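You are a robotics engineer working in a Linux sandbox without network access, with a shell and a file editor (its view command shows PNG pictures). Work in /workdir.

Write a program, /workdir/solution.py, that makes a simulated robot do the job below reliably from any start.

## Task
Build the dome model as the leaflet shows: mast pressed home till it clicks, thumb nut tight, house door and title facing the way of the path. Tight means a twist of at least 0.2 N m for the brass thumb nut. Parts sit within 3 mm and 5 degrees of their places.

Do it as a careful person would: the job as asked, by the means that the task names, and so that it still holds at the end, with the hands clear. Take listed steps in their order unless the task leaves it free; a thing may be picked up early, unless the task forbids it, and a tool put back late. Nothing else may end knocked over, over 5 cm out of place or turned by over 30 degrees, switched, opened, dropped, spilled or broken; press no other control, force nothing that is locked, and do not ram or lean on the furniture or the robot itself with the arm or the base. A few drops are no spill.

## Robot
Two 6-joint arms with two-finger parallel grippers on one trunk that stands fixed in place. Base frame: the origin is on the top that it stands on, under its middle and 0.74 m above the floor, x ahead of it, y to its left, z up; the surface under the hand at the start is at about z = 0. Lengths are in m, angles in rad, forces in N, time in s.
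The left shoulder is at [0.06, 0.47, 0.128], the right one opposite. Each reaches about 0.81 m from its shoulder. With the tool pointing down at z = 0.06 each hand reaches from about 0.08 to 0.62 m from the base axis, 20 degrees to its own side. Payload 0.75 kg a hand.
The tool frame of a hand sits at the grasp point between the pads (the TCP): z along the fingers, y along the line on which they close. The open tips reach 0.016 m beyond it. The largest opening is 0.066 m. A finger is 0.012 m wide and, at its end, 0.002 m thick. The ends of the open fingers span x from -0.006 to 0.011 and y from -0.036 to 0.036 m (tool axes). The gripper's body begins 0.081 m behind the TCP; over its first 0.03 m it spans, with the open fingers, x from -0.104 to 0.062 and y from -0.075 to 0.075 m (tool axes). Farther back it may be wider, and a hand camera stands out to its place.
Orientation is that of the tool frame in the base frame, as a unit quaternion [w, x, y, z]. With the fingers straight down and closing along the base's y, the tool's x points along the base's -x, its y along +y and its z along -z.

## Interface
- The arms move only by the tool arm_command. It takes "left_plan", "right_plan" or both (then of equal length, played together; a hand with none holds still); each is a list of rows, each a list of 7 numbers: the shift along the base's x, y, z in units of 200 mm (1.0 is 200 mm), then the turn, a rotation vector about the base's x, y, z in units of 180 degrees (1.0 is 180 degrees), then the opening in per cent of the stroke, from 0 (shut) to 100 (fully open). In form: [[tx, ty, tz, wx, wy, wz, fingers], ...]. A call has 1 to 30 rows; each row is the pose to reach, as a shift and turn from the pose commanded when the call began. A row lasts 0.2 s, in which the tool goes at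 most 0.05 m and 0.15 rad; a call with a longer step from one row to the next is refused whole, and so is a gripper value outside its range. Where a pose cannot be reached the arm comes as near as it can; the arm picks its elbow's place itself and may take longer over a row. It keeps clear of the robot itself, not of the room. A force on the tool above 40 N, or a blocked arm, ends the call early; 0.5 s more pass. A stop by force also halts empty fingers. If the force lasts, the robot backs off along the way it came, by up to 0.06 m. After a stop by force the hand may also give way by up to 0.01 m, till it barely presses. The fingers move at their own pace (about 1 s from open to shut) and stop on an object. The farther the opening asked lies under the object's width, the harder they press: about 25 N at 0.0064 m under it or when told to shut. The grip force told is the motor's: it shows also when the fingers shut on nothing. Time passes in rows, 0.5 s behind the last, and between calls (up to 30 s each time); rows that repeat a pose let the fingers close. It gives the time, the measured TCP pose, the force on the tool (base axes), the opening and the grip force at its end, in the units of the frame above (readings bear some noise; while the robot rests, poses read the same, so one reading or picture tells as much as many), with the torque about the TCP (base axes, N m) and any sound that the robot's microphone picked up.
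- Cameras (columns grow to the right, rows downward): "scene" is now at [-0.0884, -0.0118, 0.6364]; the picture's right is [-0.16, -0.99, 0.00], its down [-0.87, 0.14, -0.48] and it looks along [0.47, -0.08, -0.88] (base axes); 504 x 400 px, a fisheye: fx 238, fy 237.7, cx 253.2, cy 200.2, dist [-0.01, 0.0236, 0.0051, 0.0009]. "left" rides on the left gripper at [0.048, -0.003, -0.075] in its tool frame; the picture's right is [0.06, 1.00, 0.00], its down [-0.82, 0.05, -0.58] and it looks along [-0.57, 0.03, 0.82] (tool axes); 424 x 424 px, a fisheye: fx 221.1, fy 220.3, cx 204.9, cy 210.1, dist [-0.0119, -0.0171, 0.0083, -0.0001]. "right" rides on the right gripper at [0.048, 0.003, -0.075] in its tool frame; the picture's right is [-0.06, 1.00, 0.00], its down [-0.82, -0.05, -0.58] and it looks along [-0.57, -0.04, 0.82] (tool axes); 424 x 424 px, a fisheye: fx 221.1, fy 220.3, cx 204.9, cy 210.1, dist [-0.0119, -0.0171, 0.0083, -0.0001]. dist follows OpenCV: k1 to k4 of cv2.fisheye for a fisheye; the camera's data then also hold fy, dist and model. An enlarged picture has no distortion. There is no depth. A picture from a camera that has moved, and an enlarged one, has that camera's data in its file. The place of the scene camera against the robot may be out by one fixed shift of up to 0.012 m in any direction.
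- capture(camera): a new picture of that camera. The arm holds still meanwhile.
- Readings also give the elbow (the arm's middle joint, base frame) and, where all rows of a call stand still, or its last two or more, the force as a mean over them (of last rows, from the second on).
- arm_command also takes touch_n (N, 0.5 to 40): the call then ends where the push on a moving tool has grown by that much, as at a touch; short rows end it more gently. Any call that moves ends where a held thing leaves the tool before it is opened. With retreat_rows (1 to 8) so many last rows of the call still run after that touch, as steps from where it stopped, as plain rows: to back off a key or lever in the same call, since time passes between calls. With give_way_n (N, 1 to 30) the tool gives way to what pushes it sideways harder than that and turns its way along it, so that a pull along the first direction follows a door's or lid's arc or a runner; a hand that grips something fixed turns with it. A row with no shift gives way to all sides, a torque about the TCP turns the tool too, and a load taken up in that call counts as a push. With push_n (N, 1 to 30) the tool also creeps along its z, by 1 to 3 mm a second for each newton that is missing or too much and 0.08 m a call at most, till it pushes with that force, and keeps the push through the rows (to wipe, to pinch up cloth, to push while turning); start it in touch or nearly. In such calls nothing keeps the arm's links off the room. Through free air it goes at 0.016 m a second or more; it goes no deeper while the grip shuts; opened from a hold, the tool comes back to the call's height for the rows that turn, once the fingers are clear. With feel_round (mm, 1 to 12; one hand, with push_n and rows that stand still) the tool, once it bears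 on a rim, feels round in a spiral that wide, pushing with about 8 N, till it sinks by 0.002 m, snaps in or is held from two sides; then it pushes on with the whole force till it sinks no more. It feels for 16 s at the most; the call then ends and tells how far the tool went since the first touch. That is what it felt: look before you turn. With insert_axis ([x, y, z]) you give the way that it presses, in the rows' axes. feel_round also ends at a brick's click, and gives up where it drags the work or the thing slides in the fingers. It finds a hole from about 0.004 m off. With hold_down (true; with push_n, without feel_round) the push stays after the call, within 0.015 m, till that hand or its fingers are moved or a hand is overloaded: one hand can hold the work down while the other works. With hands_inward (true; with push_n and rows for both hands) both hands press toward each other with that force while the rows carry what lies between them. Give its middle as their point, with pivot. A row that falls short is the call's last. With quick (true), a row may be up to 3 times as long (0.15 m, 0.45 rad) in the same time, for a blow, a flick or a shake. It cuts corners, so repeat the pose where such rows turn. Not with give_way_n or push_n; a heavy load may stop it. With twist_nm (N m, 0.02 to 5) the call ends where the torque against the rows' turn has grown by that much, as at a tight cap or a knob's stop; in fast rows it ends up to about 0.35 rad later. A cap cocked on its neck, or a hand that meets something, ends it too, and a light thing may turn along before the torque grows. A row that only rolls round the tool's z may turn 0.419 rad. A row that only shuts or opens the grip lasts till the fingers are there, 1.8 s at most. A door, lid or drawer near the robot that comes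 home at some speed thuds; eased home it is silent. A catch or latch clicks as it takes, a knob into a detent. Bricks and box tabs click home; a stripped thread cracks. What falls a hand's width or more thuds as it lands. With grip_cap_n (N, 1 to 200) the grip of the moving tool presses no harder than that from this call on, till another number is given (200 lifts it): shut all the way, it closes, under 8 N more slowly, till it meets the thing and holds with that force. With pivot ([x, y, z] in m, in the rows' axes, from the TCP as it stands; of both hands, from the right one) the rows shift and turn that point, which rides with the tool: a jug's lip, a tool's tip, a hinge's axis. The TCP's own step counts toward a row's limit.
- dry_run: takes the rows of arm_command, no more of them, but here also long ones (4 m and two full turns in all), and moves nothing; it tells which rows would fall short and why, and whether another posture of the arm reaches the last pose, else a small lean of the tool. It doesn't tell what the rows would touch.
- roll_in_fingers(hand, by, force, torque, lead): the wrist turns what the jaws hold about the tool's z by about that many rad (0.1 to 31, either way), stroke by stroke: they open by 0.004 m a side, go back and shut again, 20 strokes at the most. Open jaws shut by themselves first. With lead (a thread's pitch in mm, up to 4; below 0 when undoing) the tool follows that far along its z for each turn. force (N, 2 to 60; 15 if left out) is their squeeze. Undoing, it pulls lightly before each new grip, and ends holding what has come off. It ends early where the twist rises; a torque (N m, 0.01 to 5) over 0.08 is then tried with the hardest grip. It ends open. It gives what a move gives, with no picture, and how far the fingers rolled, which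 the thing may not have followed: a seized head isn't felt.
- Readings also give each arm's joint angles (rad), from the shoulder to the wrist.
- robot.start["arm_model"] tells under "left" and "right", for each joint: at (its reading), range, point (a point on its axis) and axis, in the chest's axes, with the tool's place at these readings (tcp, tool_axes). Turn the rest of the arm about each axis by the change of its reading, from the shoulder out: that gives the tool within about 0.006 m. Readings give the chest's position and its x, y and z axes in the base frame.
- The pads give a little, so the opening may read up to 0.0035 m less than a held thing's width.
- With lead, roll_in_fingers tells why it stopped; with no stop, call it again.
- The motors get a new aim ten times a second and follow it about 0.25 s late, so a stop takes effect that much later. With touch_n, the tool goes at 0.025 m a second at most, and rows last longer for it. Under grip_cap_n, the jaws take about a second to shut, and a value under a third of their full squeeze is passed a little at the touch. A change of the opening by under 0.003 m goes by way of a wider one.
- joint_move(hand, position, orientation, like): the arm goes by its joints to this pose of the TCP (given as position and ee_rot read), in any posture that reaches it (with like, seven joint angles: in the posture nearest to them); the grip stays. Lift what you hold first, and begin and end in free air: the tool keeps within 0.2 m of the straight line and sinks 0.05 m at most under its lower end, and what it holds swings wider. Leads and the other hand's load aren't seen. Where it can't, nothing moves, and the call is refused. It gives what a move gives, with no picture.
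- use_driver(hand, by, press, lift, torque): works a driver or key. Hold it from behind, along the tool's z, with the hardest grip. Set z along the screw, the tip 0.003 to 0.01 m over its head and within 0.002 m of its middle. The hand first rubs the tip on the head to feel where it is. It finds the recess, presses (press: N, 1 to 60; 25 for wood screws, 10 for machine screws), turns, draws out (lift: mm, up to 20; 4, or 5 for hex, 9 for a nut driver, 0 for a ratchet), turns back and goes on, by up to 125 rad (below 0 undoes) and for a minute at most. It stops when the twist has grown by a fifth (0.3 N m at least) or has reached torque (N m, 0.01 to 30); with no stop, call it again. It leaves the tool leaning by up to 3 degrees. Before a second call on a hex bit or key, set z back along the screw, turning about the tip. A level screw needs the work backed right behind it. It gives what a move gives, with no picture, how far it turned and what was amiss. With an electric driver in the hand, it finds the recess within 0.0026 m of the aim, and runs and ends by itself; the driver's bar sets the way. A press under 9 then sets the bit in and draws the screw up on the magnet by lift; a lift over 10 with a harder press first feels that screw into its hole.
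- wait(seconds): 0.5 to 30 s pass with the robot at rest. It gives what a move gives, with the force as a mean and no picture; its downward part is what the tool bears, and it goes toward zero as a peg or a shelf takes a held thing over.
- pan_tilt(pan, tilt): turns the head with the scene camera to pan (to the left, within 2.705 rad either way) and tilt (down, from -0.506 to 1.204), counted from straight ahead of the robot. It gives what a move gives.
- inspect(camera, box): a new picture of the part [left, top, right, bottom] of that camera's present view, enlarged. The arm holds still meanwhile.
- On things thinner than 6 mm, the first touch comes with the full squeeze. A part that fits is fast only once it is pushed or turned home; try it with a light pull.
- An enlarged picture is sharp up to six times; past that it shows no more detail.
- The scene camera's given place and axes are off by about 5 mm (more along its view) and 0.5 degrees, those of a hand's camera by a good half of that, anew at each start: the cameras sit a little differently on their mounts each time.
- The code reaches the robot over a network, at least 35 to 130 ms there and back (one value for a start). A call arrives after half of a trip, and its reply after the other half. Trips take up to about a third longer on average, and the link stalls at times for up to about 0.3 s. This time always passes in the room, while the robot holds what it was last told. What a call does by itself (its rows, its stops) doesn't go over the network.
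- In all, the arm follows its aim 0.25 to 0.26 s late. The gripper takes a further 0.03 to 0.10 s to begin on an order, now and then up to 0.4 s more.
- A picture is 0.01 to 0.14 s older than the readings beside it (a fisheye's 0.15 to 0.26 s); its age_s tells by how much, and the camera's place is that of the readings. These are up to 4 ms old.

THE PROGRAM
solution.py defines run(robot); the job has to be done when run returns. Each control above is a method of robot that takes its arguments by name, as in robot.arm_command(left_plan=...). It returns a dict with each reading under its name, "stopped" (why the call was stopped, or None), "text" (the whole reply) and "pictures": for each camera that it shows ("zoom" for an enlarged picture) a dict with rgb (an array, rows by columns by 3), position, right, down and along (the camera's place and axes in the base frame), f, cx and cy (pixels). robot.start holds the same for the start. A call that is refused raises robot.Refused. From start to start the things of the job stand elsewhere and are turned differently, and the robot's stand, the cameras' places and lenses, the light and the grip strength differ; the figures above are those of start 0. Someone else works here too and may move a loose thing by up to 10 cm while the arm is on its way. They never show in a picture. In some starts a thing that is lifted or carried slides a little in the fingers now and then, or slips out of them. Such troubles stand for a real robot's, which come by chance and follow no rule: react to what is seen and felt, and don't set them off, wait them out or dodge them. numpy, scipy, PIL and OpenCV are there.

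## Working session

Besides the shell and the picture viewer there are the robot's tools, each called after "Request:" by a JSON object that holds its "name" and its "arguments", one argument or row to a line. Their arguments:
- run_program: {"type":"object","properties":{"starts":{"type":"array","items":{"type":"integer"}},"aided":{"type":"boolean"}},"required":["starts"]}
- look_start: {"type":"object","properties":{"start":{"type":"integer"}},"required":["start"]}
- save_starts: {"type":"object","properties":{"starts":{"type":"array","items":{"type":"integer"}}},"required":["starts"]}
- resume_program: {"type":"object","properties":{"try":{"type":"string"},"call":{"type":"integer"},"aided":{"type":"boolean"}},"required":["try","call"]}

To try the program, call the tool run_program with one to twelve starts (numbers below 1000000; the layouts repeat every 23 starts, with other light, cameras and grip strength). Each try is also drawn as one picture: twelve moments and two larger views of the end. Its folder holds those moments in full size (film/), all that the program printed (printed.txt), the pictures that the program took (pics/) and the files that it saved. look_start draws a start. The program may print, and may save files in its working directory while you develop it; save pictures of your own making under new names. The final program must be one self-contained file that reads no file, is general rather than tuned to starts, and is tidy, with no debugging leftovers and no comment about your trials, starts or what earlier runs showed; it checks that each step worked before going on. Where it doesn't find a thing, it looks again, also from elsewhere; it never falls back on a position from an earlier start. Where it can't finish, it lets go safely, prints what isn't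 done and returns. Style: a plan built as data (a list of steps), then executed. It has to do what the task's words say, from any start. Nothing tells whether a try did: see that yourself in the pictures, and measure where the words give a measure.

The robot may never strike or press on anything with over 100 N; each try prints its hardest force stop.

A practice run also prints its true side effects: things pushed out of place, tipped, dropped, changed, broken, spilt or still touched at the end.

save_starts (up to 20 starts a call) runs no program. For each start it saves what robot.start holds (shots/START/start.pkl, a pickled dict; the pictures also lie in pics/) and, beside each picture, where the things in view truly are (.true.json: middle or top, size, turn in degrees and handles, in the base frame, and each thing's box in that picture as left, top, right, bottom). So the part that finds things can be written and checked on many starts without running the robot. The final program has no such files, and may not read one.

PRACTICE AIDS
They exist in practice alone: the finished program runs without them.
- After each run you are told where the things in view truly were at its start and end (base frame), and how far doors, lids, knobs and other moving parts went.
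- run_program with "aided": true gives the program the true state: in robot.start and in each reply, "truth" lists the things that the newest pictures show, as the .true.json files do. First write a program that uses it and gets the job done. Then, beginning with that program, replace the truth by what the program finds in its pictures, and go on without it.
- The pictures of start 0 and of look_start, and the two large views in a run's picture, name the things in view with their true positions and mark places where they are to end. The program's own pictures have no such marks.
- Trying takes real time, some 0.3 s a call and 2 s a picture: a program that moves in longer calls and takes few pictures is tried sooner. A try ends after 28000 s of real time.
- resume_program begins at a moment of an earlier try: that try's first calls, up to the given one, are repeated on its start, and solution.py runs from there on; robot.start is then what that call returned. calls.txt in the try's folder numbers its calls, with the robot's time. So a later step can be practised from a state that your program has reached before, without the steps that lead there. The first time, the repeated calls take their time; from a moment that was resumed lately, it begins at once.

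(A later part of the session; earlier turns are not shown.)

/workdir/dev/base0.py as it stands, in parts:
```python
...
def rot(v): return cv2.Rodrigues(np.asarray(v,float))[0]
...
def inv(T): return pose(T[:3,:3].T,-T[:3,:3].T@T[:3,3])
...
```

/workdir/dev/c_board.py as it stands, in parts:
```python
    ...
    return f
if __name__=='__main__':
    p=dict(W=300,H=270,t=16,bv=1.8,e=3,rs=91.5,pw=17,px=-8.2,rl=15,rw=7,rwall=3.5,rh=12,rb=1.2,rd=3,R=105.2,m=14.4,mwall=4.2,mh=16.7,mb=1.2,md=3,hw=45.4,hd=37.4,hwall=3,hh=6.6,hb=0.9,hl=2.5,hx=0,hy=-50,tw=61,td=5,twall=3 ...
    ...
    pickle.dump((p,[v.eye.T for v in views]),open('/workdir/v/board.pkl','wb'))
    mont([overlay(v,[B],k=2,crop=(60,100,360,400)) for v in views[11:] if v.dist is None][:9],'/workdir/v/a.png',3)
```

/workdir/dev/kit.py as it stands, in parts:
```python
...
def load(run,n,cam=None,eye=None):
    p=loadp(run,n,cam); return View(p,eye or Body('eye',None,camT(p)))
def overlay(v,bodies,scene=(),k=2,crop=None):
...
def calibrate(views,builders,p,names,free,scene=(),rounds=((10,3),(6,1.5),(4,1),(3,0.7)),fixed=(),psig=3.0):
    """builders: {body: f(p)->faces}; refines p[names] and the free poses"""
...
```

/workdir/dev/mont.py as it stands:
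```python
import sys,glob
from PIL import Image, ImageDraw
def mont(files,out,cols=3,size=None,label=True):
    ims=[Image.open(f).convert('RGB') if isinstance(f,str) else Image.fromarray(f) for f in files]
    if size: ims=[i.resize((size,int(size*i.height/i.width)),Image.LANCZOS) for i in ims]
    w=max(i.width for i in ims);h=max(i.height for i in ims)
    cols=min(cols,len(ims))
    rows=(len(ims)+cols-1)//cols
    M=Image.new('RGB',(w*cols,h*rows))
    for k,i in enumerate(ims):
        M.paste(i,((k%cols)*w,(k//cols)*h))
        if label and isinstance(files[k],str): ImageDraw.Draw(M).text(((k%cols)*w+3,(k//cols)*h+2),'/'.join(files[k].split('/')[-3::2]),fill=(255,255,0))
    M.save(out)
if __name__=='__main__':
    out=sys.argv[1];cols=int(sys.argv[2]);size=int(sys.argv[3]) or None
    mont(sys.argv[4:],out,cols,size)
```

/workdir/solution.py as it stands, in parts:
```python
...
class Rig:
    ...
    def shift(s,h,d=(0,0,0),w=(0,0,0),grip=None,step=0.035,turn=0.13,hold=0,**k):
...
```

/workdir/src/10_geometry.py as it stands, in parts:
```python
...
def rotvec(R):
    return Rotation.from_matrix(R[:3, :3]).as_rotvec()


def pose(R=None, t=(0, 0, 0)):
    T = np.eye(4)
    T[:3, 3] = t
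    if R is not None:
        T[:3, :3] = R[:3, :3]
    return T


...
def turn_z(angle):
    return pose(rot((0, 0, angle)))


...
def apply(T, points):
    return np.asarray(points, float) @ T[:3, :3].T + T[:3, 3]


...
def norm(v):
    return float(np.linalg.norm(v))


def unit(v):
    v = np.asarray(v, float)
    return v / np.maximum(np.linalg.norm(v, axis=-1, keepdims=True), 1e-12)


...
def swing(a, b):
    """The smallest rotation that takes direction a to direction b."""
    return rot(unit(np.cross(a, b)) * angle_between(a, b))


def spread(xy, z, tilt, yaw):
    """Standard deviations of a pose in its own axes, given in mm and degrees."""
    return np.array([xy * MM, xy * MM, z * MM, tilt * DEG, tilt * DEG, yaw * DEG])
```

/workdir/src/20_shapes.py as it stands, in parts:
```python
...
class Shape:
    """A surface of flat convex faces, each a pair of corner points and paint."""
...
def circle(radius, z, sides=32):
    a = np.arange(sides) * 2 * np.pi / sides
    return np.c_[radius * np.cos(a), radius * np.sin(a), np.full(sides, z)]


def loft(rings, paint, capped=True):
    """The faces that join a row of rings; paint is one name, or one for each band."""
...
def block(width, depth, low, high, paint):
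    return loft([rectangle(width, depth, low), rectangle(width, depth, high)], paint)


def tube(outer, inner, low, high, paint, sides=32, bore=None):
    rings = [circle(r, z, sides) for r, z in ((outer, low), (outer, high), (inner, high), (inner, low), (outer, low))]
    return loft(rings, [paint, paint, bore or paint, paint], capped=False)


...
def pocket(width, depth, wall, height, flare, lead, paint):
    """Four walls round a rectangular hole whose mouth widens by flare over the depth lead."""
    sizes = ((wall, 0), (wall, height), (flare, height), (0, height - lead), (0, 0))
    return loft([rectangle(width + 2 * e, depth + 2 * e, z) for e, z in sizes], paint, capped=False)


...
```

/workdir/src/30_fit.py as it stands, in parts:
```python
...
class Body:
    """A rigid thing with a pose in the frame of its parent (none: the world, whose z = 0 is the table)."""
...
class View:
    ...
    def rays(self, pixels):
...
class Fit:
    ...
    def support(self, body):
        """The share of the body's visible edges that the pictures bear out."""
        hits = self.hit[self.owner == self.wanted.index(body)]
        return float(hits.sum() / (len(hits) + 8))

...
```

```bash
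cd /workdir; cat > src/40_kinematics.py <<'EOF'


# ---------------------------------------------------------------- the arms

JOINTS = [0, 1, 3, 4, 5, 6]


class Linkage:
    """The kinematics of one arm, in the base frame."""

    def __init__(self, model, chest):
        self.home = np.array(model["at"])[JOINTS]
        self.limits = np.array(model["range"])[JOINTS]
        self.points = np.array(model["point"])[JOINTS] + chest
        self.axes = unit(np.array(model["axis"])[JOINTS])
        u, _, v = np.linalg.svd(np.array(model["tool_axes"]).T)
        self.tool = pose(u @ v, np.array(model["tcp"]) + chest)

    def frames(self, q):
        """The tool's pose, and each joint's point and axis."""
        T, points, axes = np.eye(4), [], []
        for point, axis, angle in zip(self.points, self.axes, q - self.home):
            points.append(apply(T, point))
            axes.append(T[:3, :3] @ axis)
            R = rot(axis * angle)
            T = T @ pose(R, point - R @ point)
        return T @ self.tool, np.array(points), np.array(axes)

    def forward(self, q):
        return self.frames(q)[0]

    def jacobian(self, q):
        T, points, axes = self.frames(q)
        return T, np.c_[np.cross(axes, T[:3, 3] - points), axes].T

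    def solve(self, goal, q):
        """The joint angles near q that put the tool at the goal, or None."""
        for _ in range(40):
            T, J = self.jacobian(q)
            miss = gap_between(T, goal)
            if norm(miss) < 1e-5:
                return q
            step = np.linalg.solve(J.T @ J + 1e-5 * np.eye(6), J.T @ miss)
            q = q + step * min(1.0, 0.4 / np.abs(step).max())
        return None


def gap_between(here, there):
    """The shift and the turn from one pose to another, in base axes."""
    return np.r_[there[:3, 3] - here[:3, 3], rotvec(there[:3, :3] @ here[:3, :3].T)]


def moved_by(T, six):
    return pose(rot(six[3:]) @ T[:3, :3], T[:3, 3] + six[:3])


def tool_reading(reply, side):
    w, x, y, z = reply[side + "_ee_rot"]
    return pose(Rotation.from_quat([x, y, z, w]).as_matrix(), reply[side + "_position"])
EOF
cat > dev/an2.py <<'EOF'
from kit import *
run=int(sys.argv[1]); h=sys.argv[2]
log=pickle.load(open(glob.glob(f'/workdir/runs/{run:03d}_*/log.pkl')[0],'rb'))
st=pickle.load(open('/workdir/shots/0/start.pkl','rb'))
L=Linkage(st['arm_model'][h],np.array(st['chest position']))
cmd=tool_reading(st,h); fm=lambda a:' '.join(f'{x:6.1f}' for x in a)
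X=[]
for e in log:
    if e[1]=='arm_command' and h+'_plan' in e[2]:
        row=np.array(e[2][h+'_plan'][-1][:6])*[.2,.2,.2,np.pi,np.pi,np.pi]; cmd=moved_by(cmd,row)
        r=e[4]; qr=np.array(r[h+'_joint angles'])[JOINTS]; T=tool_reading(r,h); q=L.solve(T,qr); qc=L.solve(cmd,q)
        _,J=L.jacobian(q); tau=J.T@np.r_[r[h+'_wrist_force'],r[h+'_moment']]
        X.append(np.r_[(qc-q)*1000,tau])
        if len(sys.argv)>3 or len(X)%3==0: print('fk',f'{norm(gap_between(L.forward(qr),T)[:3])/MM:.1f}','lag mrad',fm((qc-q)*1000),'| tau',' '.join(f'{x:5.2f}' for x in tau))
X=np.array(X)
for i in range(6):
    a=np.polyfit(X[:,i],X[:,6+i],1); print(i,'kp',a[0]*1000,'zero at',-a[1]/a[0],'res',np.std(X[:,6+i]-np.polyval(a,X[:,i])),'lag range',np.percentile(X[:,i],[0,5,95,100]))
EOF
cd dev; python3 an2.py 7 right; python3 an2.py 5 right;  python3 an2.py 6 left 1
```

```text
fk 0.5 lag mrad   14.3    8.2   -6.9  -23.0  -15.3   12.4 | tau -0.22  0.93  2.45 -0.06  1.78 -0.04
fk 0.7 lag mrad    8.6   10.1  -10.4  -22.9  -13.8    6.7 | tau  0.12  0.52  2.29  0.06  1.85 -0.00
fk 0.8 lag mrad    7.4    5.9   -4.8  -22.9  -15.3    5.4 | tau -0.16  0.51  0.95 -0.05  0.67  0.04
fk 0.6 lag mrad   11.9   -2.3    7.4  -21.9  -17.5   10.0 | tau  0.02 -0.40 -0.85  0.02 -0.57 -0.05
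fk 0.7 lag mrad   15.4   -7.7    7.5  -22.4  -16.5   11.9 | tau -0.64 -0.41 -1.74 -0.24 -1.39 -0.07
fk 0.5 lag mrad   15.9   -2.3   -3.9  -21.1  -15.9   12.4 | tau -0.37  0.59  1.27 -0.12  0.84 -0.04
fk 0.3 lag mrad   14.4    7.8   -8.2  -21.4  -14.4   10.6 | tau -0.15  0.81  2.40 -0.04  1.81 -0.03
fk 0.2 lag mrad   13.3    0.5    4.6  -22.7  -14.5    9.5 | tau -0.33 -0.09 -0.38 -0.06 -0.26 -0.06
fk 0.4 lag mrad    9.7  -13.4    2.9  -20.5  -14.3    6.3 | tau -0.33 -0.89 -2.30 -0.12 -1.65  0.02
fk 0.5 lag mrad    6.0  -19.2    8.2  -19.8  -16.6    4.5 | tau -0.05 -0.85 -2.67  0.05 -1.98  0.01
fk 0.5 lag mrad    7.7  -15.8   -5.3  -21.3  -12.7    4.2 | tau -0.15  1.01  0.53  0.01 -0.10  0.04
fk 0.2 lag mrad    7.2  -15.0   -9.3  -20.6  -12.2    3.5 | tau -0.04  1.68  1.23  0.01  0.16  0.05
fk 0.6 lag mrad    7.5  -14.8    3.7  -21.9  -19.9    5.6 | tau  0.27  0.70 -0.20  0.16 -0.54  0.04
fk 0.5 lag mrad    7.8  -15.0    7.1  -22.1  -16.0    4.5 | tau  0.15 -0.81 -2.30  0.10 -1.67  0.04
fk 0.5 lag mrad    4.6  -15.1    2.6  -18.8  -12.0    3.8 | tau  0.21 -0.42 -2.18  0.06 -1.73  0.07
fk 0.4 lag mrad    3.2   -7.1  -10.7  -23.7   -9.3    8.6 | tau  0.21  0.77  1.01  0.07  0.43  0.01
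fk 0.7 lag mrad   13.6   10.1  -11.5  -22.4   -9.5   14.3 | tau -0.19  0.87  2.49 -0.11  1.82 -0.08
fk 0.6 lag mrad    3.2   12.1  -15.4  -19.4   -3.8    5.3 | tau  0.51  0.61  1.50  0.16  1.09  0.05
fk 0.5 lag mrad   13.7   -0.9   -4.3  -21.8   -8.5   13.4 | tau -0.36 -0.14 -0.94 -0.10 -0.83 -0.04
fk 0.6 lag mrad   15.1  -10.8   -7.0  -23.1   -3.1   14.0 | tau -0.05 -0.47 -2.33 -0.02 -1.89 -0.00
fk 0.3 lag mrad   13.4  -11.5   -4.5  -24.5  -10.9    4.1 | tau -0.20  0.04 -0.74 -0.13 -0.67  0.01
fk 0.3 lag mrad   12.2   -8.3   -7.4  -22.5   -8.1   13.0 | tau -0.55  0.12 -0.90 -0.22 -0.88 -0.05
fk 0.5 lag mrad   12.2   -5.5   -2.7  -21.2   -7.9   14.5 | tau -0.31 -0.75 -2.03 -0.19 -1.44 -0.02
fk 0.2 lag mrad   11.5   -5.1   -0.1  -21.3  -10.8   16.7 | tau  0.08 -0.96 -1.99 -0.07 -1.25 -0.04
fk 0.2 lag mrad   11.7   -4.0  -22.1  -22.9   -3.3   14.5 | tau -0.49  1.28  1.25 -0.20  0.41 -0.08
0 kp -38.10357776675655 zero at 8.307440324158323 res 0.24418804260961768 lag range [-0.54  3.22 15.77 17.79]
1 kp 25.690411027979433 zero at -12.512393084733457 res 0.675459604570512 lag range [-20.75 -18.87  10.1   15.01]
2 kp -151.83734126862257 zero at -3.3304721362331673 res 1.2262238192467416 lag range [-22.14 -15.54   8.29  29.19]
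3 kp 11.065701635618282 zero at -18.990348600628714 res 0.1155402477431843 lag range [-25.52 -24.72 -18.72 -14.76]
4 kp 29.461540376537837 zero at -5.293781604628276 res 1.2694582096557845 lag range [-27.94 -18.8   -5.08  -3.1 ]
5 kp -9.369644326234699 zero at 7.945112684865204 res 0.024653166125940377 lag range [ 0.53  3.43 14.95 16.7 ]
fk 0.4 lag mrad   -7.4  -61.5  114.7    4.4 -104.8  -11.8 | tau -0.13  0.22  1.08 -0.03  1.28  0.04
fk 0.2 lag mrad    9.3   -9.5   12.6  -20.1  -49.7   24.1 | tau  0.11  0.21 -1.67  0.24 -1.02  0.03
fk 0.6 lag mrad    9.3  -16.9   15.2  -27.1  -50.8   26.7 | tau  0.11 -0.01 -1.89  0.24 -1.19  0.04
fk 0.2 lag mrad   11.0    2.1    8.2  -52.6  -38.5   52.1 | tau  0.19  0.16 -1.40  0.12 -0.80  0.03
fk 0.4 lag mrad    6.8   -7.8   11.3  -29.0  -43.5   31.9 | tau  0.19  0.35 -1.27  0.13 -0.83  0.01
fk 0.5 lag mrad    2.3  -15.4   10.9  -27.5  -37.0   20.3 | tau  0.11  0.02 -1.84  0.13 -1.21  0.02
fk 0.7 lag mrad    8.3    9.9   30.6   23.2  -74.4  -23.0 | tau -0.26 -0.00 -1.16  0.11 -0.71 -0.00
fk 0.3 lag mrad   20.7   11.7   22.4    9.3  -73.4    7.7 | tau  0.03 -0.17 -1.35  0.27 -0.59  0.01
fk 0.5 lag mrad   28.5   18.2    4.1  -77.8  -30.0   93.3 | tau -0.27 -0.16 -1.11 -0.11 -0.53 -0.02
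fk 0.4 lag mrad   95.8   27.5   25.7  -79.8  -59.6  142.0 | tau  0.44 -0.18 -0.76  0.48 -0.25  0.01
fk 0.4 lag mrad   53.1   61.7   18.4  -51.4  -39.0  101.7 | tau  0.09 -0.24 -0.86 -0.04 -0.20 -0.01
0 kp 2.2685647764469317 zero at 19.318039639040506 res 0.21892003040082544 lag range [-7.44  1.95 64.23 95.8 ]
1 kp -2.991564241880519 zero at 125.77352713718729 res 0.6376063886577229 lag range [-61.52 -28.41  35.18  61.71]
2 kp -24.836328724788732 zero at 5.554096983842852 res 1.362885997938802 lag range [-31.9  -18.71  30.43 114.7 ]
3 kp -0.275855610492211 zero at 82.27926828034795 res 0.15942695789640465 lag range [-79.79 -69.11   6.1   23.21]
4 kp 5.504024746557769 zero at -4.775729014103426 res 0.9127343396617894 lag range [-104.78  -73.7    -8.37   -1.84]
5 kp -0.03121591870711859 zero at 7.031320212806728 res 0.03578717944823407 lag range [-23.03  -6.78 102.71 141.99]
fk 0.6 lag mrad   -0.9    1.0  -10.7    1.0    4.1    1.2 | tau  0.04  0.26  1.56 -0.00  0.94  0.01
fk 0.6 lag mrad   -4.4    0.4    9.2    9.9   -3.8    1.3 | tau  0.07 -0.14 -1.32 -0.18 -0.73 -0.02
fk 0.3 lag mrad  -11.1   22.1    5.0   14.4  -17.1   -6.6 | tau  0.08 -0.56 -0.82 -0.11 -0.05 -0.06
fk 0.3 lag mrad  -11.0    6.6  -12.8   17.1   -0.8   -2.3 | tau  0.10  0.48  0.77  0.20  0.03  0.04
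fk 0.1 lag mrad  -11.7    2.6   14.9   10.9  -10.4   -9.5 | tau  0.15 -0.36 -1.26 -0.08 -0.38  0.03
fk 0.5 lag mrad   -0.8   22.9    9.9    3.4  -14.4    2.9 | tau -0.16 -0.29 -0.77 -0.33 -0.11 -0.04
fk 0.4 lag mrad   -3.3   14.4   -8.7    6.8    0.2    0.4 | tau -0.04  0.32  1.28  0.23  0.47  0.05
fk 0.7 lag mrad   17.6   -0.9    4.7  -17.8  -20.9    7.9 | tau -0.01  0.29  1.38 -0.15  0.49  0.09
fk 0.3 lag mrad   16.2   -6.5   24.3  -22.7  -33.6   16.4 | tau -0.06 -0.12 -1.02  0.18 -0.52  0.10
fk 0.1 lag mrad   18.0   -7.8    0.8  -24.6  -17.3   22.7 | tau  0.11  0.16  0.65 -0.01  0.18 -0.09
fk 0.2 lag mrad    0.4   -6.8    4.9   -6.3  -27.6  -11.6 | tau  0.33  0.21  1.63 -0.28  0.60  0.06
fk 0.2 lag mrad   11.4   -2.1   21.6   -7.8  -43.0   -2.9 | tau  0.06 -0.31 -0.66  0.34 -0.04  0.06
fk 0.1 lag mrad   12.3  -19.8    3.9  -11.3  -28.2   10.3 | tau  0.01  0.40  0.50 -0.20 -0.17 -0.06
fk 0.3 lag mrad   -0.9    6.2    2.9   -1.7   -5.6    9.6 | tau -0.07  0.06  1.05  0.05  0.44 -0.04
fk 0.2 lag mrad  -12.1    4.9   20.2    5.9  -19.2   -7.3 | tau -0.00 -0.10 -0.73 -0.26 -0.24 -0.07
fk 0.5 lag mrad  -14.6   10.0   -3.4    6.4   -7.1  -13.6 | tau -0.03  0.12  1.20  0.20  0.49  0.05
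fk 0.4 lag mrad   -8.7   17.4  -11.9    8.4    2.8    0.8 | tau  0.31  0.61  1.40  0.17  0.37 -0.07
fk 0.6 lag mrad   -7.6   16.8    9.3    7.7   -7.9    0.5 | tau  0.06 -0.36 -0.44 -0.01  0.06 -0.04
fk 0.4 lag mrad   -7.6    5.7   -8.6    7.7   -0.1    1.7 | tau  0.11  0.19  0.91  0.09  0.38  0.00
fk 0.4 lag mrad   -1.2  -59.9   94.1  -16.7  -73.8  -25.8 | tau  0.26  1.19  2.14 -0.16  1.86  0.08
fk 0.3 lag mrad   -2.0  -59.7   62.5   -6.4  -63.9  -12.1 | tau -0.58 -0.36 -2.40  0.08 -1.95  0.06
0 kp -1.852218366710054 zero at 17.941273755600946 res 0.1812989953981874 lag range [-14.65 -12.11  17.58  18.03]
1 kp -6.387433083063521 zero at 11.220477966528502 res 0.37573680012100996 lag range [-59.92 -59.67  22.13  22.93]
2 kp -11.785485982104307 zero at 31.35541410559592 res 1.1835446187554437 lag range [-12.79 -11.95  62.49  94.13]
3 kp 1.210040060002873 zero at 8.507460006766546 res 0.18373614873088692 lag range [-24.56 -22.66  14.41  17.09]
4 kp 3.8034095208668086 zero at -44.93471661667698 res 0.7044258081238164 lag range [-73.75 -63.86   2.79   4.14]
5 kp -2.028436441950537 zero at 2.4645751255685817 res 0.0544445983081226 lag range [-25.81 -13.65  16.38  22.69]
```

```bash
cd /workdir; cat > dev/an3.py <<'EOF'
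from kit import *
run=int(sys.argv[1]); h=sys.argv[2]
log=pickle.load(open(glob.glob(f'/workdir/runs/{run:03d}_*/log.pkl')[0],'rb'))
st=pickle.load(open('/workdir/shots/0/start.pkl','rb'))
cmd=tool_reading(st,h); fm=lambda a:' '.join(f'{x:6.1f}' for x in a); U=spread(1,1,1,1); t=0
for e in log:
    if e[1]=='arm_command' and h+'_plan' in e[2]:
        row=np.array(e[2][h+'_plan'][-1][:6])*[.2,.2,.2,np.pi,np.pi,np.pi]; cmd=moved_by(cmd,row)
        r=e[4]; T=tool_reading(r,h)
        print(e[0],len(e[2][h+'_plan']),f"{r['time']-t:.1f}",'row',fm(row/U),'lag',fm(gap_between(T,cmd)/U),[l for l in r['text'].split('\n') if ':' not in l or len(l)>90])
    t=e[4]['time']
EOF
cd dev; python3 an3.py 5 right | head -22
```

```text
2 2 1.0 row  -35.9   10.8  -43.4    1.1   -0.6   -0.5 lag   -0.9   -0.4    6.3    0.8   -0.3   -0.2 []
6 13 3.4 row   34.1  -40.4  -13.7    0.9    0.4   89.8 lag    2.7   -1.2    4.3    1.3   -2.1    0.2 []
10 13 3.5 row   48.6   39.2   -2.0    3.1   -1.5   90.5 lag    3.9    0.9   -0.8    2.7   -1.3    0.1 []
14 13 3.4 row  -43.8  -37.9   -5.1   -1.6   -2.5  -90.1 lag   -1.9    1.5    4.5    1.0   -2.6   -0.2 []
15 3 1.3 row   -5.8   19.6  -99.7    2.3    0.1   -0.5 lag   -2.7    4.7   -8.0    0.2   -1.5   -0.0 []
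18 4 1.6 row   -0.8  -26.8  -22.5   24.2    1.0    0.6 lag    3.3    3.3    2.2    1.2   -2.1   -1.0 []
20 2 1.0 row    0.0    0.0   60.0    0.0    0.0    0.0 lag    4.8    4.8    7.8    1.5   -2.6   -1.1 []
21 4 1.4 row    7.5   76.1  -34.2  -23.7   -1.4   -0.2 lag    1.7    7.0   -0.7    0.3   -2.0   -0.2 []
24 4 1.6 row   -3.1  -27.8  -18.5   23.9    0.9   -0.1 lag    3.3    3.4    5.5    1.6   -2.4   -1.0 []
26 2 1.0 row    0.0    0.0   60.0    0.0    0.0    0.0 lag    5.4    5.6   11.9    1.7   -2.7   -1.0 []
27 6 1.8 row   38.7 -113.7  -37.4  -23.3    5.3  -29.4 lag    3.5    0.6   -4.2   -0.8   -1.5   -0.8 []
30 4 1.5 row  -16.9  -31.0  -26.1   20.8  -10.5   -0.7 lag    3.9    1.4   -1.0    0.1   -2.0   -0.6 []
32 2 1.1 row    0.0    0.0   60.0    0.0    0.0    0.0 lag    6.2    3.6    4.0    0.6   -2.1   -1.1 []
33 4 1.4 row   97.7   29.0  -41.8  -20.4   11.6    0.3 lag    7.4    3.5   -1.7   -0.4   -1.9   -0.0 []
36 4 1.5 row  -13.8  -26.1  -15.7   20.8  -12.1    0.4 lag    4.2    1.2    2.3    0.5   -2.2   -0.9 []
38 2 1.1 row    0.0    0.0   60.0    0.0    0.0    0.0 lag    6.7    2.1    7.7    0.6   -2.4   -1.0 []
39 9 2.4 row -205.7  231.9  -40.6  -23.4    6.1   29.3 lag    1.2    6.4   -0.4    0.5   -1.6    0.1 []
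42 4 1.6 row   -5.5  -25.7  -18.1   23.9    0.4    0.4 lag    4.2    3.0    6.7    1.9   -1.6   -0.6 []
44 2 1.0 row    0.0    0.0   60.0    0.0    0.0    0.0 lag    5.6    5.4   12.7    2.1   -2.0   -1.2 []
45 9 2.4 row  -53.6 -284.3  -46.9  -22.8   -6.8   29.0 lag    2.3   -0.6   -7.0    0.6   -1.6   -0.2 []
48 4 1.6 row   11.7  -31.9  -29.7   19.3   11.8    0.3 lag    2.1    2.3   -8.8    1.2   -1.5   -0.9 []
50 2 1.0 row    0.0    0.0   60.0    0.0    0.0    0.0 lag    4.4    4.1   -3.1    1.3   -2.1   -0.7 []
```

```bash
cd /workdir; cat > dev/e2.py <<'EOF'
import pickle
DOWN=np.diag([-1.,1,-1,1])
def run(robot):
    r=robot.start; sides=('left','right')
    L={h:Linkage(r['arm_model'][h],np.array(r['chest position'])) for h in sides}
    cmd={h:tool_reading(r,h) for h in sides}; log=[]
    def rd(h): return L[h].solve(tool_reading(r,h),np.array(r[h+'_joint angles'])[JOINTS])
    def send(paths,tag):
        nonlocal r
        k={h+'_plan':[[*(gap_between(cmd[h],T)/[.2,.2,.2,np.pi,np.pi,np.pi]).tolist(),100] for T in paths[h]] for h in paths}
        r=robot.arm_command(**k)
        for h in paths: cmd[h]=paths[h][-1]
        log.append((tag,{h:(L[h].solve(cmd[h],rd(h)),rd(h),r[h+'_wrist_force'],r[h+'_moment']) for h in sides}))
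    for pi,(pl,yl) in enumerate((((0.3,0.13,0.25),-60),((0.25,0.3,0.25),30),((0.5,0.25,0.25),-120))):
        G={'left':shift(*pl)@turn_z(yl*DEG)@DOWN,'right':shift(pl[0],-pl[1],pl[2])@turn_z(-yl*DEG)@DOWN}
        send({h:[moved_by(cmd[h],gap_between(cmd[h],G[h])*(i+1)/24) for i in range(24)] for h in sides},f'go{pi}')
        q0={h:L[h].solve(cmd[h],rd(h)) for h in sides}
        sg=np.array([1,-1,-1,1,1,1])
        for a in [-50,0,0,0,-8,-16,-24,-32,-40,-48,-56,-48,-40,-32,-24,-16,-8,0,-30,-30,-60,-60,0,0]:
            send({h:[L[h].forward(q0[h]+sg*a*0.001)]*2 for h in sides},(pi,a))
    pickle.dump(log,open('log.pkl','wb'))
EOF
cat src/10* src/40* dev/e2.py > solution.py
```

```text
(no output)
```

Request:
{"name": "run_program", "arguments": {
  "starts": [0,5],
  "aided": true
}}

```text
start 0: the program crashed; ended at 27 s after 24 calls; force stops 0; side effects: none; picture: runs/008_start0/film.png
truly, at the start (base frame, m): site board middle [0.285, -0.021, 0.018], turned -173.0 degrees; plywood rib middle [0.159, 0.22, 0.074], turned -92.0 degrees; plywood rib middle [0.193, 0.219, 0.074], turned -92.0 degrees; plywood rib middle [0.227, 0.218, 0.074], turned -92.0 degrees; plywood rib middle [0.261, 0.217, 0.074], turned -92.0 degrees; plywood rib middle [0.295, 0.216, 0.074], turned -92.0 degrees; plywood rib middle [0.329, 0.214, 0.074], turned -92.0 degrees; plywood rib middle [0.363, 0.213, 0.074], turned -92.0 degrees; plywood rib middle [0.397, 0.212, 0.074], turned -92.0 degrees; green model tree middle [0.232, 0.434, 0.038], turned 17.0 degrees; green model tree middle [0.061, 0.242, 0.038], turned 51.0 degrees; red model tree middle [0.486, 0.427, 0.038], turned 133.0 degrees; title plate middle [0.2, 0.335, 0.026], turned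 -90.0 degrees; model house middle [0.263, -0.48, 0.023], turned -171.0 degrees; crown hub middle [0.112, -0.226, 0.009], turned 94.0 degrees; clamp disc middle [0.215, -0.22, 0.004], turned -76.0 degrees
truly, at the end (base frame, m): site board middle [0.285, -0.021, 0.018], turned -173.0 degrees; plywood rib middle [0.159, 0.22, 0.074], turned -92.0 degrees; plywood rib middle [0.193, 0.219, 0.074], turned -92.0 degrees; plywood rib middle [0.227, 0.218, 0.074], turned -92.0 degrees; plywood rib middle [0.261, 0.217, 0.074], turned -92.0 degrees; plywood rib middle [0.295, 0.216, 0.074], turned -92.0 degrees; plywood rib middle [0.329, 0.214, 0.074], turned -92.0 degrees; plywood rib middle [0.363, 0.213, 0.074], turned -92.0 degrees; plywood rib middle [0.397, 0.212, 0.074], turned -92.0 degrees; green model tree middle [0.232, 0.434, 0.038], turned 17.0 degrees; green model tree middle [0.061, 0.242, 0.038], turned 51.0 degrees; red model tree middle [0.486, 0.427, 0.038], turned 133.0 degrees; title plate middle [0.2, 0.335, 0.026], turned -90.0 degrees; model house middle [0.263, -0.48, 0.023], turned -171.0 degrees; crown hub middle [0.112, -0.226, 0.009], turned 94.0 degrees; clamp disc middle [0.215, -0.22, 0.004], turned -76.0 degrees
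Traceback (most recent call last):
  File "solution.py", line 170, in run
    send({h:[L[h].forward(q0[h]+sg*a*0.001)]*2 for h in sides},(pi,a))
    ~~~~^^^^^^^^^^^^^^^^^^^^^^^^^^^^^^^^^^^^^^^^^^^^^^^^^^^^^^^^^^^^^^
  File "solution.py", line 161, in send
    r=robot.arm_command(**k)
Refused: row 1 steps farther than a row can; nothing moved

start 5: the program crashed; ended at 28 s after 24 calls; force stops 0; side effects: none; picture: runs/008_start5/film.png
truly, at the start (base frame, m): site board middle [0.321, 0.022, 0.018], turned -1.0 degrees; plywood rib middle [0.249, 0.251, 0.074], turned -85.0 degrees; plywood rib middle [0.283, 0.255, 0.074], turned -85.0 degrees; plywood rib middle [0.317, 0.258, 0.074], turned -85.0 degrees; plywood rib middle [0.351, 0.261, 0.074], turned -85.0 degrees; plywood rib middle [0.385, 0.264, 0.074], turned -85.0 degrees; plywood rib middle [0.418, 0.267, 0.074], turned -85.0 degrees; plywood rib middle [0.452, 0.27, 0.074], turned -85.0 degrees; plywood rib middle [0.486, 0.274, 0.074], turned -85.0 degrees; green model tree middle [0.553, 0.329, 0.038], turned -159.0 degrees; green model tree middle [0.155, 0.278, 0.038], turned -154.0 degrees; red model tree middle [0.412, 0.445, 0.038], turned 147.0 degrees; title plate middle [0.25, 0.385, 0.026], turned -90.0 degrees; model house middle [0.1, -0.139, 0.023], turned -67.0 degrees; crown hub middle [0.162, -0.307, 0.009], turned 18.0 degrees; clamp disc middle [0.273, -0.166, 0.004], turned 179.0 degrees
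truly, at the end (base frame, m): site board middle [0.321, 0.022, 0.018], turned -1.0 degrees; plywood rib middle [0.249, 0.251, 0.074], turned -85.0 degrees; plywood rib middle [0.283, 0.255, 0.074], turned -85.0 degrees; plywood rib middle [0.317, 0.258, 0.074], turned -85.0 degrees; plywood rib middle [0.351, 0.261, 0.074], turned -85.0 degrees; plywood rib middle [0.385, 0.264, 0.074], turned -85.0 degrees; plywood rib middle [0.418, 0.267, 0.074], turned -85.0 degrees; plywood rib middle [0.452, 0.27, 0.074], turned -85.0 degrees; plywood rib middle [0.486, 0.274, 0.074], turned -85.0 degrees; green model tree middle [0.553, 0.329, 0.038], turned -159.0 degrees; green model tree middle [0.155, 0.278, 0.038], turned -154.0 degrees; red model tree middle [0.412, 0.445, 0.038], turned 147.0 degrees; title plate middle [0.25, 0.385, 0.026], turned -90.0 degrees; model house middle [0.1, -0.139, 0.023], turned -67.0 degrees; crown hub middle [0.162, -0.307, 0.009], turned 18.0 degrees; clamp disc middle [0.273, -0.166, 0.004], turned 179.0 degrees
Traceback (most recent call last):
  File "solution.py", line 170, in run
    send({h:[L[h].forward(q0[h]+sg*a*0.001)]*2 for h in sides},(pi,a))
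    ~~~~^^^^^^^^^^^^^^^^^^^^^^^^^^^^^^^^^^^^^^^^^^^^^^^^^^^^^^^^^^^^^^
  File "solution.py", line 161, in send
    r=robot.arm_command(**k)
Refused: row 1 steps farther than a row can; nothing moved
```

```bash
cd /workdir; ls -la --time-style=full-iso runs/00[89]*/{calls.txt,solution.py}; python3 - <<'EOF'
import pickle,glob,numpy as np
fm=lambda a:' '.join(f'{x:5.1f}' for x in a)
for f in sorted(glob.glob('runs/00[89]*/log.pkl')):
    log=pickle.load(open(f,'rb'))
    if 'start0' in f:
        for tag,d in log[:25]: print(f'{str(tag):9s}',fm((d['left'][0]-d['left'][1])*1000),'|',fm((d['right'][0]-d['right'][1])*1000))
    for p in range(3):
        for h in ('left','right'):
            lag=np.array([(d[h][0]-d[h][1])*1000 for t,d in log[25*p+1:25*p+25]])*[1,-1,-1,1,1,1]
            print(f[5:16],p,h,'slow d',fm((lag[17]-lag[10])/2),'b',fm((lag[17]+lag[10])/2),' fast d',fm((lag[22]-lag[20])/2))
EOF
```

```text
-rw-r--r-- 1 agent agent  492 1970-01-01 00:00:00.000000000 +0000 runs/008_start0/calls.txt
-rw-r--r-- 1 agent agent 5259 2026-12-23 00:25:02.023632437 +0000 runs/008_start0/solution.py
-rw-r--r-- 1 agent agent  492 1970-01-01 00:00:00.000000000 +0000 runs/008_start5/calls.txt
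-rw-r--r-- 1 agent agent 5259 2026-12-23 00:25:04.802526348 +0000 runs/008_start5/solution.py
```

```bash
cd /workdir; sed -i 's/-30,-30,-60,-60,0,0\]/-30,-30,-60,-60,-20,-20]/; s/for a in \[-50,0,0,0,/for a in [-40,0,0,0,/' dev/e2.py; cat src/10* src/40* dev/e2.py > solution.py
```

```text
(no output)
```

Request:
{"name": "run_program", "arguments": {
  "starts": [0,5],
  "aided": true
}}

```text
start 0: the program ran to its end; ended at 88 s after 75 calls; force stops 0; side effects: none; picture: runs/009_start0/film.png
truly, at the start (base frame, m): site board middle [0.285, -0.021, 0.018], turned -173.0 degrees; plywood rib middle [0.159, 0.22, 0.074], turned -92.0 degrees; plywood rib middle [0.193, 0.219, 0.074], turned -92.0 degrees; plywood rib middle [0.227, 0.218, 0.074], turned -92.0 degrees; plywood rib middle [0.261, 0.217, 0.074], turned -92.0 degrees; plywood rib middle [0.295, 0.216, 0.074], turned -92.0 degrees; plywood rib middle [0.329, 0.214, 0.074], turned -92.0 degrees; plywood rib middle [0.363, 0.213, 0.074], turned -92.0 degrees; plywood rib middle [0.397, 0.212, 0.074], turned -92.0 degrees; green model tree middle [0.232, 0.434, 0.038], turned 17.0 degrees; green model tree middle [0.061, 0.242, 0.038], turned 51.0 degrees; red model tree middle [0.486, 0.427, 0.038], turned 133.0 degrees; title plate middle [0.2, 0.335, 0.026], turned -90.0 degrees; model house middle [0.263, -0.48, 0.023], turned -171.0 degrees; crown hub middle [0.112, -0.226, 0.009], turned 94.0 degrees; clamp disc middle [0.215, -0.22, 0.004], turned -76.0 degrees
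truly, at the end (base frame, m): site board middle [0.285, -0.021, 0.018], turned -173.0 degrees; plywood rib middle [0.159, 0.22, 0.074], turned -92.0 degrees; plywood rib middle [0.193, 0.219, 0.074], turned -92.0 degrees; plywood rib middle [0.227, 0.218, 0.074], turned -92.0 degrees; plywood rib middle [0.261, 0.217, 0.074], turned -92.0 degrees; plywood rib middle [0.295, 0.216, 0.074], turned -92.0 degrees; plywood rib middle [0.329, 0.214, 0.074], turned -92.0 degrees; plywood rib middle [0.363, 0.213, 0.074], turned -92.0 degrees; plywood rib middle [0.397, 0.212, 0.074], turned -92.0 degrees; green model tree middle [0.232, 0.434, 0.038], turned 17.0 degrees; green model tree middle [0.061, 0.242, 0.038], turned 51.0 degrees; red model tree middle [0.486, 0.427, 0.038], turned 133.0 degrees; title plate middle [0.2, 0.335, 0.026], turned -90.0 degrees; model house middle [0.263, -0.48, 0.023], turned -171.0 degrees; crown hub middle [0.112, -0.226, 0.009], turned 94.0 degrees; clamp disc middle [0.215, -0.22, 0.004], turned -76.0 degrees

start 5: the program ran to its end; ended at 90 s after 75 calls; force stops 0; side effects: none; picture: runs/009_start5/film.png
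truly, at the start (base frame, m): site board middle [0.321, 0.022, 0.018], turned -1.0 degrees; plywood rib middle [0.249, 0.251, 0.074], turned -85.0 degrees; plywood rib middle [0.283, 0.255, 0.074], turned -85.0 degrees; plywood rib middle [0.317, 0.258, 0.074], turned -85.0 degrees; plywood rib middle [0.351, 0.261, 0.074], turned -85.0 degrees; plywood rib middle [0.385, 0.264, 0.074], turned -85.0 degrees; plywood rib middle [0.418, 0.267, 0.074], turned -85.0 degrees; plywood rib middle [0.452, 0.27, 0.074], turned -85.0 degrees; plywood rib middle [0.486, 0.274, 0.074], turned -85.0 degrees; green model tree middle [0.553, 0.329, 0.038], turned -159.0 degrees; green model tree middle [0.155, 0.278, 0.038], turned -154.0 degrees; red model tree middle [0.412, 0.445, 0.038], turned 147.0 degrees; title plate middle [0.25, 0.385, 0.026], turned -90.0 degrees; model house middle [0.1, -0.139, 0.023], turned -67.0 degrees; crown hub middle [0.162, -0.307, 0.009], turned 18.0 degrees; clamp disc middle [0.273, -0.166, 0.004], turned 179.0 degrees
truly, at the end (base frame, m): site board middle [0.321, 0.022, 0.018], turned -1.0 degrees; plywood rib middle [0.249, 0.251, 0.074], turned -85.0 degrees; plywood rib middle [0.283, 0.255, 0.074], turned -85.0 degrees; plywood rib middle [0.317, 0.258, 0.074], turned -85.0 degrees; plywood rib middle [0.351, 0.261, 0.074], turned -85.0 degrees; plywood rib middle [0.385, 0.264, 0.074], turned -85.0 degrees; plywood rib middle [0.418, 0.267, 0.074], turned -85.0 degrees; plywood rib middle [0.452, 0.27, 0.074], turned -85.0 degrees; plywood rib middle [0.486, 0.274, 0.074], turned -85.0 degrees; green model tree middle [0.553, 0.329, 0.038], turned -159.0 degrees; green model tree middle [0.155, 0.278, 0.038], turned -154.0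 degrees; red model tree middle [0.412, 0.445, 0.038], turned 147.0 degrees; title plate middle [0.25, 0.385, 0.026], turned -90.0 degrees; model house middle [0.1, -0.139, 0.023], turned -67.0 degrees; crown hub middle [0.162, -0.307, 0.009], turned 18.0 degrees; clamp disc middle [0.273, -0.166, 0.004], turned 179.0 degrees
```

```bash
cd /workdir; python3 - <<'EOF'
import pickle,glob,numpy as np
fm=lambda a:' '.join(f'{x:5.1f}' for x in a)
for f in sorted(glob.glob('runs/009*/log.pkl')):
    log=pickle.load(open(f,'rb'))
    if 'start0' in f:
        for tag,d in log[:25]: print(f'{str(tag):9s}',fm((d['left'][0]-d['left'][1])*1000),'|',fm((d['right'][0]-d['right'][1])*1000))
    for p in range(3):
        for h in ('left','right'):
            lag=np.array([(d[h][0]-d[h][1])*1000 for t,d in log[25*p+1:25*p+25]])*[1,-1,-1,1,1,1]
            print(f[5:16],p,h[0],'slow d',fm((lag[17]-lag[10])/2),'b',fm((lag[17]+lag[10])/2),' fast d',fm((lag[22]-lag[20])/2))
EOF
```

```text
go0         9.8  -0.9  -1.7  -9.7  -3.9  -5.9 |   7.8 -21.3  25.6 -24.4 -28.5   4.2
(0, -40)    5.1   3.3   7.4 -16.8  -3.9  -2.0 |   9.5   3.0  21.3 -21.4 -24.1   8.6
(0, 0)      9.2 -20.2  -3.7  -7.9  -3.3  11.0 |  14.8 -19.8   9.5 -23.8 -23.0  11.5
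(0, 0)      9.0 -20.2  -2.4  -7.9  -4.6  10.8 |  14.3 -19.8  10.9 -23.8 -24.3  11.0
(0, 0)      9.0 -18.7  -3.8  -8.9  -2.1  10.7 |  13.7 -20.3  12.6 -23.0 -23.8  10.5
(0, -8)     5.2 -11.6   6.3 -16.2  -4.9   4.2 |   7.4 -12.5  20.3 -27.4 -28.5   7.4
(0, -16)    4.9  -2.8  11.5 -15.3  -6.1   2.3 |   7.8  -5.4  22.4 -29.0 -25.9   8.9
(0, -24)    5.0  -0.2  13.7 -19.2  -9.0   3.9 |   5.4   1.2  24.3 -23.2 -30.1   1.0
(0, -32)    3.0  -1.2  15.0 -15.7 -10.2   0.2 |   3.7   4.0  21.4 -21.7 -25.9   3.1
(0, -40)    3.5   2.5  10.6 -18.7  -5.5   2.6 |   4.7   5.6  21.0 -23.4 -25.7   6.4
(0, -48)    2.1   0.6  13.0 -14.9  -6.9   2.8 |   7.4   4.5  22.3 -24.6 -28.8   9.5
(0, -56)    3.4   3.4   5.4 -14.8  -1.2   1.3 |   6.4   7.9  15.9 -27.3 -21.7  11.2
(0, -48)   11.7  -5.2  -1.7 -12.9  -4.0  10.3 |  14.4  -0.8   8.7 -24.8 -22.4  18.9
(0, -40)    9.7 -12.6   0.3 -11.8  -6.5   8.3 |  17.2  -8.5   3.7 -19.5 -23.5  15.5
(0, -32)    8.9 -20.6  -0.5 -10.6  -5.4   8.9 |  19.8 -17.3  10.8 -22.0 -27.9  16.3
(0, -24)   10.3 -21.6  -2.4 -14.1  -6.1   9.4 |  17.1 -20.8   9.5 -19.6 -27.2  11.4
(0, -16)    8.8 -20.4  -2.2 -10.8  -5.0   9.4 |  16.9 -19.4   6.8 -18.3 -22.6   9.5
(0, -8)    11.0 -22.6  -3.2 -13.3  -3.2  13.1 |  20.2 -21.9   8.3 -24.4 -21.4  16.5
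(0, 0)      9.6 -19.7  -6.4  -9.7  -0.2  10.2 |  17.4 -18.5   6.4 -21.9 -22.0   9.9
(0, -30)    5.1   2.7  10.0 -15.8  -5.9   3.8 |   8.6   4.6  19.5 -27.1 -23.5   4.5
(0, -30)    5.3   3.0   8.8 -15.8  -5.1   3.9 |   9.1   3.6  20.2 -27.8 -25.1   4.9
(0, -60)    2.2   3.1   8.2 -11.2  -2.5   0.3 |   5.9   5.9  18.7 -24.0 -27.6   6.6
(0, -60)    3.8   1.9   8.4 -13.6  -2.6   2.6 |   6.2   6.0  17.9 -24.0 -26.9   6.9
(0, -20)   10.4 -23.3   3.8 -13.2 -11.2  11.1 |  12.3 -21.7  11.8 -18.9 -29.3  10.7
(0, -20)   10.1 -18.6   3.1 -11.2  -5.1  11.0 |  13.4 -20.7  11.6 -22.6 -28.4  11.4
009_start0/ 0 l slow d   3.1  11.6   5.9   2.5   0.5   4.5 b   6.5   8.2   0.5 -12.2  -0.7   5.7  fast d   4.1  13.2   2.2  -1.0  -4.3   5.4
009_start0/ 0 r slow d   5.5  13.2   4.8   2.7  -0.2  -0.6 b  11.9   5.3 -11.1 -24.6 -21.8  10.6  fast d   3.2  13.8   3.4   2.5  -0.8   2.0
009_start0/ 1 l slow d   4.2   9.7   4.7   3.1  -2.0   6.1 b  -9.6  -2.2  -4.6  12.2  -6.7  -9.0  fast d   3.0   6.4   7.6   2.2   2.0   4.2
009_start0/ 1 r slow d  -0.0   9.0   6.8   8.3   0.4  -1.6 b  -1.3 -16.7  -4.6   5.0 -11.5   1.0  fast d   8.3   8.2   5.9   0.5  -0.4   4.1
009_start0/ 2 l slow d   2.8  15.8   1.6   2.2  -1.2   4.9 b   8.2  58.7 -81.3 -19.8 -65.6   1.5  fast d  -0.2  19.3  -5.5   4.8  -7.4   2.4
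009_start0/ 2 r slow d   5.5  19.7 -15.4   0.2  -7.2   1.5 b   5.6  67.8 -113.8  -7.1 -96.8   6.0  fast d   3.0  16.6   0.3   0.5  -2.4   3.0
009_start5/ 0 l slow d   6.7   9.0  11.7   3.2   5.6   1.5 b   5.5   4.7   6.9 -11.1  -0.4   5.4  fast d   4.7   9.4   7.0   3.5   2.5   4.9
009_start5/ 0 r slow d   3.2  14.6   2.6  -0.0   0.2   3.3 b  11.6   9.8 -21.8 -23.0 -26.4   9.9  fast d   2.1   7.3  14.0   2.9   6.4   5.2
009_start5/ 1 l slow d   7.6   4.6   6.3   2.3   2.6   4.0 b  -5.8  -4.4   1.7   8.1  -6.7  -6.3  fast d   4.2   6.7   5.8   4.1  -0.5   4.6
009_start5/ 1 r slow d   0.8   8.1   7.2   7.2   1.7   1.2 b  -3.3 -11.0 -15.0   3.3 -17.5  -3.2  fast d   5.0  10.3   2.4   0.5  -1.9   6.5
009_start5/ 2 l slow d   4.3  10.2   6.7   3.3   3.7   2.9 b   7.0  44.7 -50.5 -12.3 -51.4   7.0  fast d   2.1  20.7 -10.3   0.2  -9.4   4.2
009_start5/ 2 r slow d   4.3  22.0 -17.0   0.6 -10.6   1.4 b   5.8  80.9 -134.8 -12.6 -108.1   1.2  fast d   1.1  14.4   2.7   3.6  -1.2   2.6
```

```bash
cd /workdir; cat > dev/c_parts.py <<'EOF'
from kit import *
def hub(p):
    f=loft([circle(p['R'],0),circle(p['R'],p['b'])],'orange')[1:]
    f+=pocket(p['s'],p['s'],p['wall'],p['H'],0.01,1,'orange')
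    def tooth(w,z):
        s,c=np.sin(22.5*DEG),np.cos(22.5*DEG); o=[]
        for r in (p['ri'],p['ro']): o.append((r*c+w*s,r*s-w*c,z))
        return np.array([o[0],o[1],(p['rm'],0,z),(o[1][0],-o[1][1],z),(o[0][0],-o[0][1],z)])
    for k in range(8): f+=put(loft([tooth(p['w'],p['b']),tooth(p['w'],p['H']-p['l']),tooth(p['wt'],p['H'])],'orange')[1:],yaw=45*k)
    return f
def disc(p): return tube(p['R'],p['r'],0,p['H'],'white',32,'dark')
def nut(p): return tube(p['R'],p['r'],0,p['H'],'brass',24,'dark')
def house(p):
    w,d,h,H,e=p['W']/2,p['D']/2,p['h'],p['H'],p['e']
    f=block(2*w,2*d,0,h,'yellow')+loft([np.array([(x,-d+e,h),(x,d-e,h),(x,0,H)]) for x in (-w+e,w-e)],'roof')
    return f
def job(name,fn,p,T,pics,names,sig=spread(15,0.1,0.1,20)):
    B=Body(name,Shape(fn(p)),T); views=[];free={}
    for run,n,px in pics:
        v=load(run,n); eye=v.eye
        if px is not None:
            want=unit(apply(inv(eye.T),B.at+[0,0,p['H']*MM])); eye.T=eye.T@pose(swing(v.rays(np.array(px,float)),want))
        free[eye]=spread(10,10,3,3)
        f=Fit([v],[B],{eye:spread(8,8,3,5)},reaches=(40,16,8),tries=40); print(n,round(f.support(B),2)); views.append(v)
    calibrate(views,{B:fn},p,names,free,rounds=((14,5),(10,3),(6,1.5),(4,1),(3,0.7)),psig=2)
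    return [overlay(v,[B],k=2,crop=(30,20,350,380)) for v in views]
if __name__=='__main__':
    k=424/400; o=[]
    o+=job('hub',hub,dict(R=28,b=4,s=10.6,wall=5.2,H=18,w=3.4,wt=4.7,l=3,ri=13,ro=27.3,rm=27.6),shift(0.112,-0.226)@turn_z(94*DEG),[(5,53,(165*k,205*k)),(5,55,(217*k,200*k))],'b s wall H w wt l ri ro rm'.split())
    o+=job('disc',disc,dict(R=26,r=3.5,H=8),shift(0.215,-0.22),[(5,60,(163*k,207*k)),(5,62,(210*k,199*k))],'r H'.split())
    o+=job('house',house,dict(W=44,D=36,h=30,H=46,e=0.3),shift(0.263,-0.48)@turn_z(-171*DEG),[(5,73,(156*k,257*k)),(5,76,(172*k,290*k))],'D h H e'.split())
    mont(o,'/workdir/v/a.png',3)
EOF
cd dev; python3 c_parts.py
```

```text
53 0.47
55 0.54
rms 0.34 inl 0.48 b=4.90(0.14) s=10.12(0.18) wall=6.97(0.12) H=18.49(0.13) w=3.41(0.04) wt=4.62(0.03) l=3.77(0.27) ri=12.45(0.11) ro=27.59(0.05) rm=28.03(0.06)
60 0.91
62 0.92
rms 0.28 inl 0.84 r=3.44(0.05) H=8.00(0.09)
73 0.83
76 0.79
rms 0.4 inl 0.78 D=35.88(0.08) h=31.83(0.19) H=45.76(0.25) e=0.03(0.03)
```

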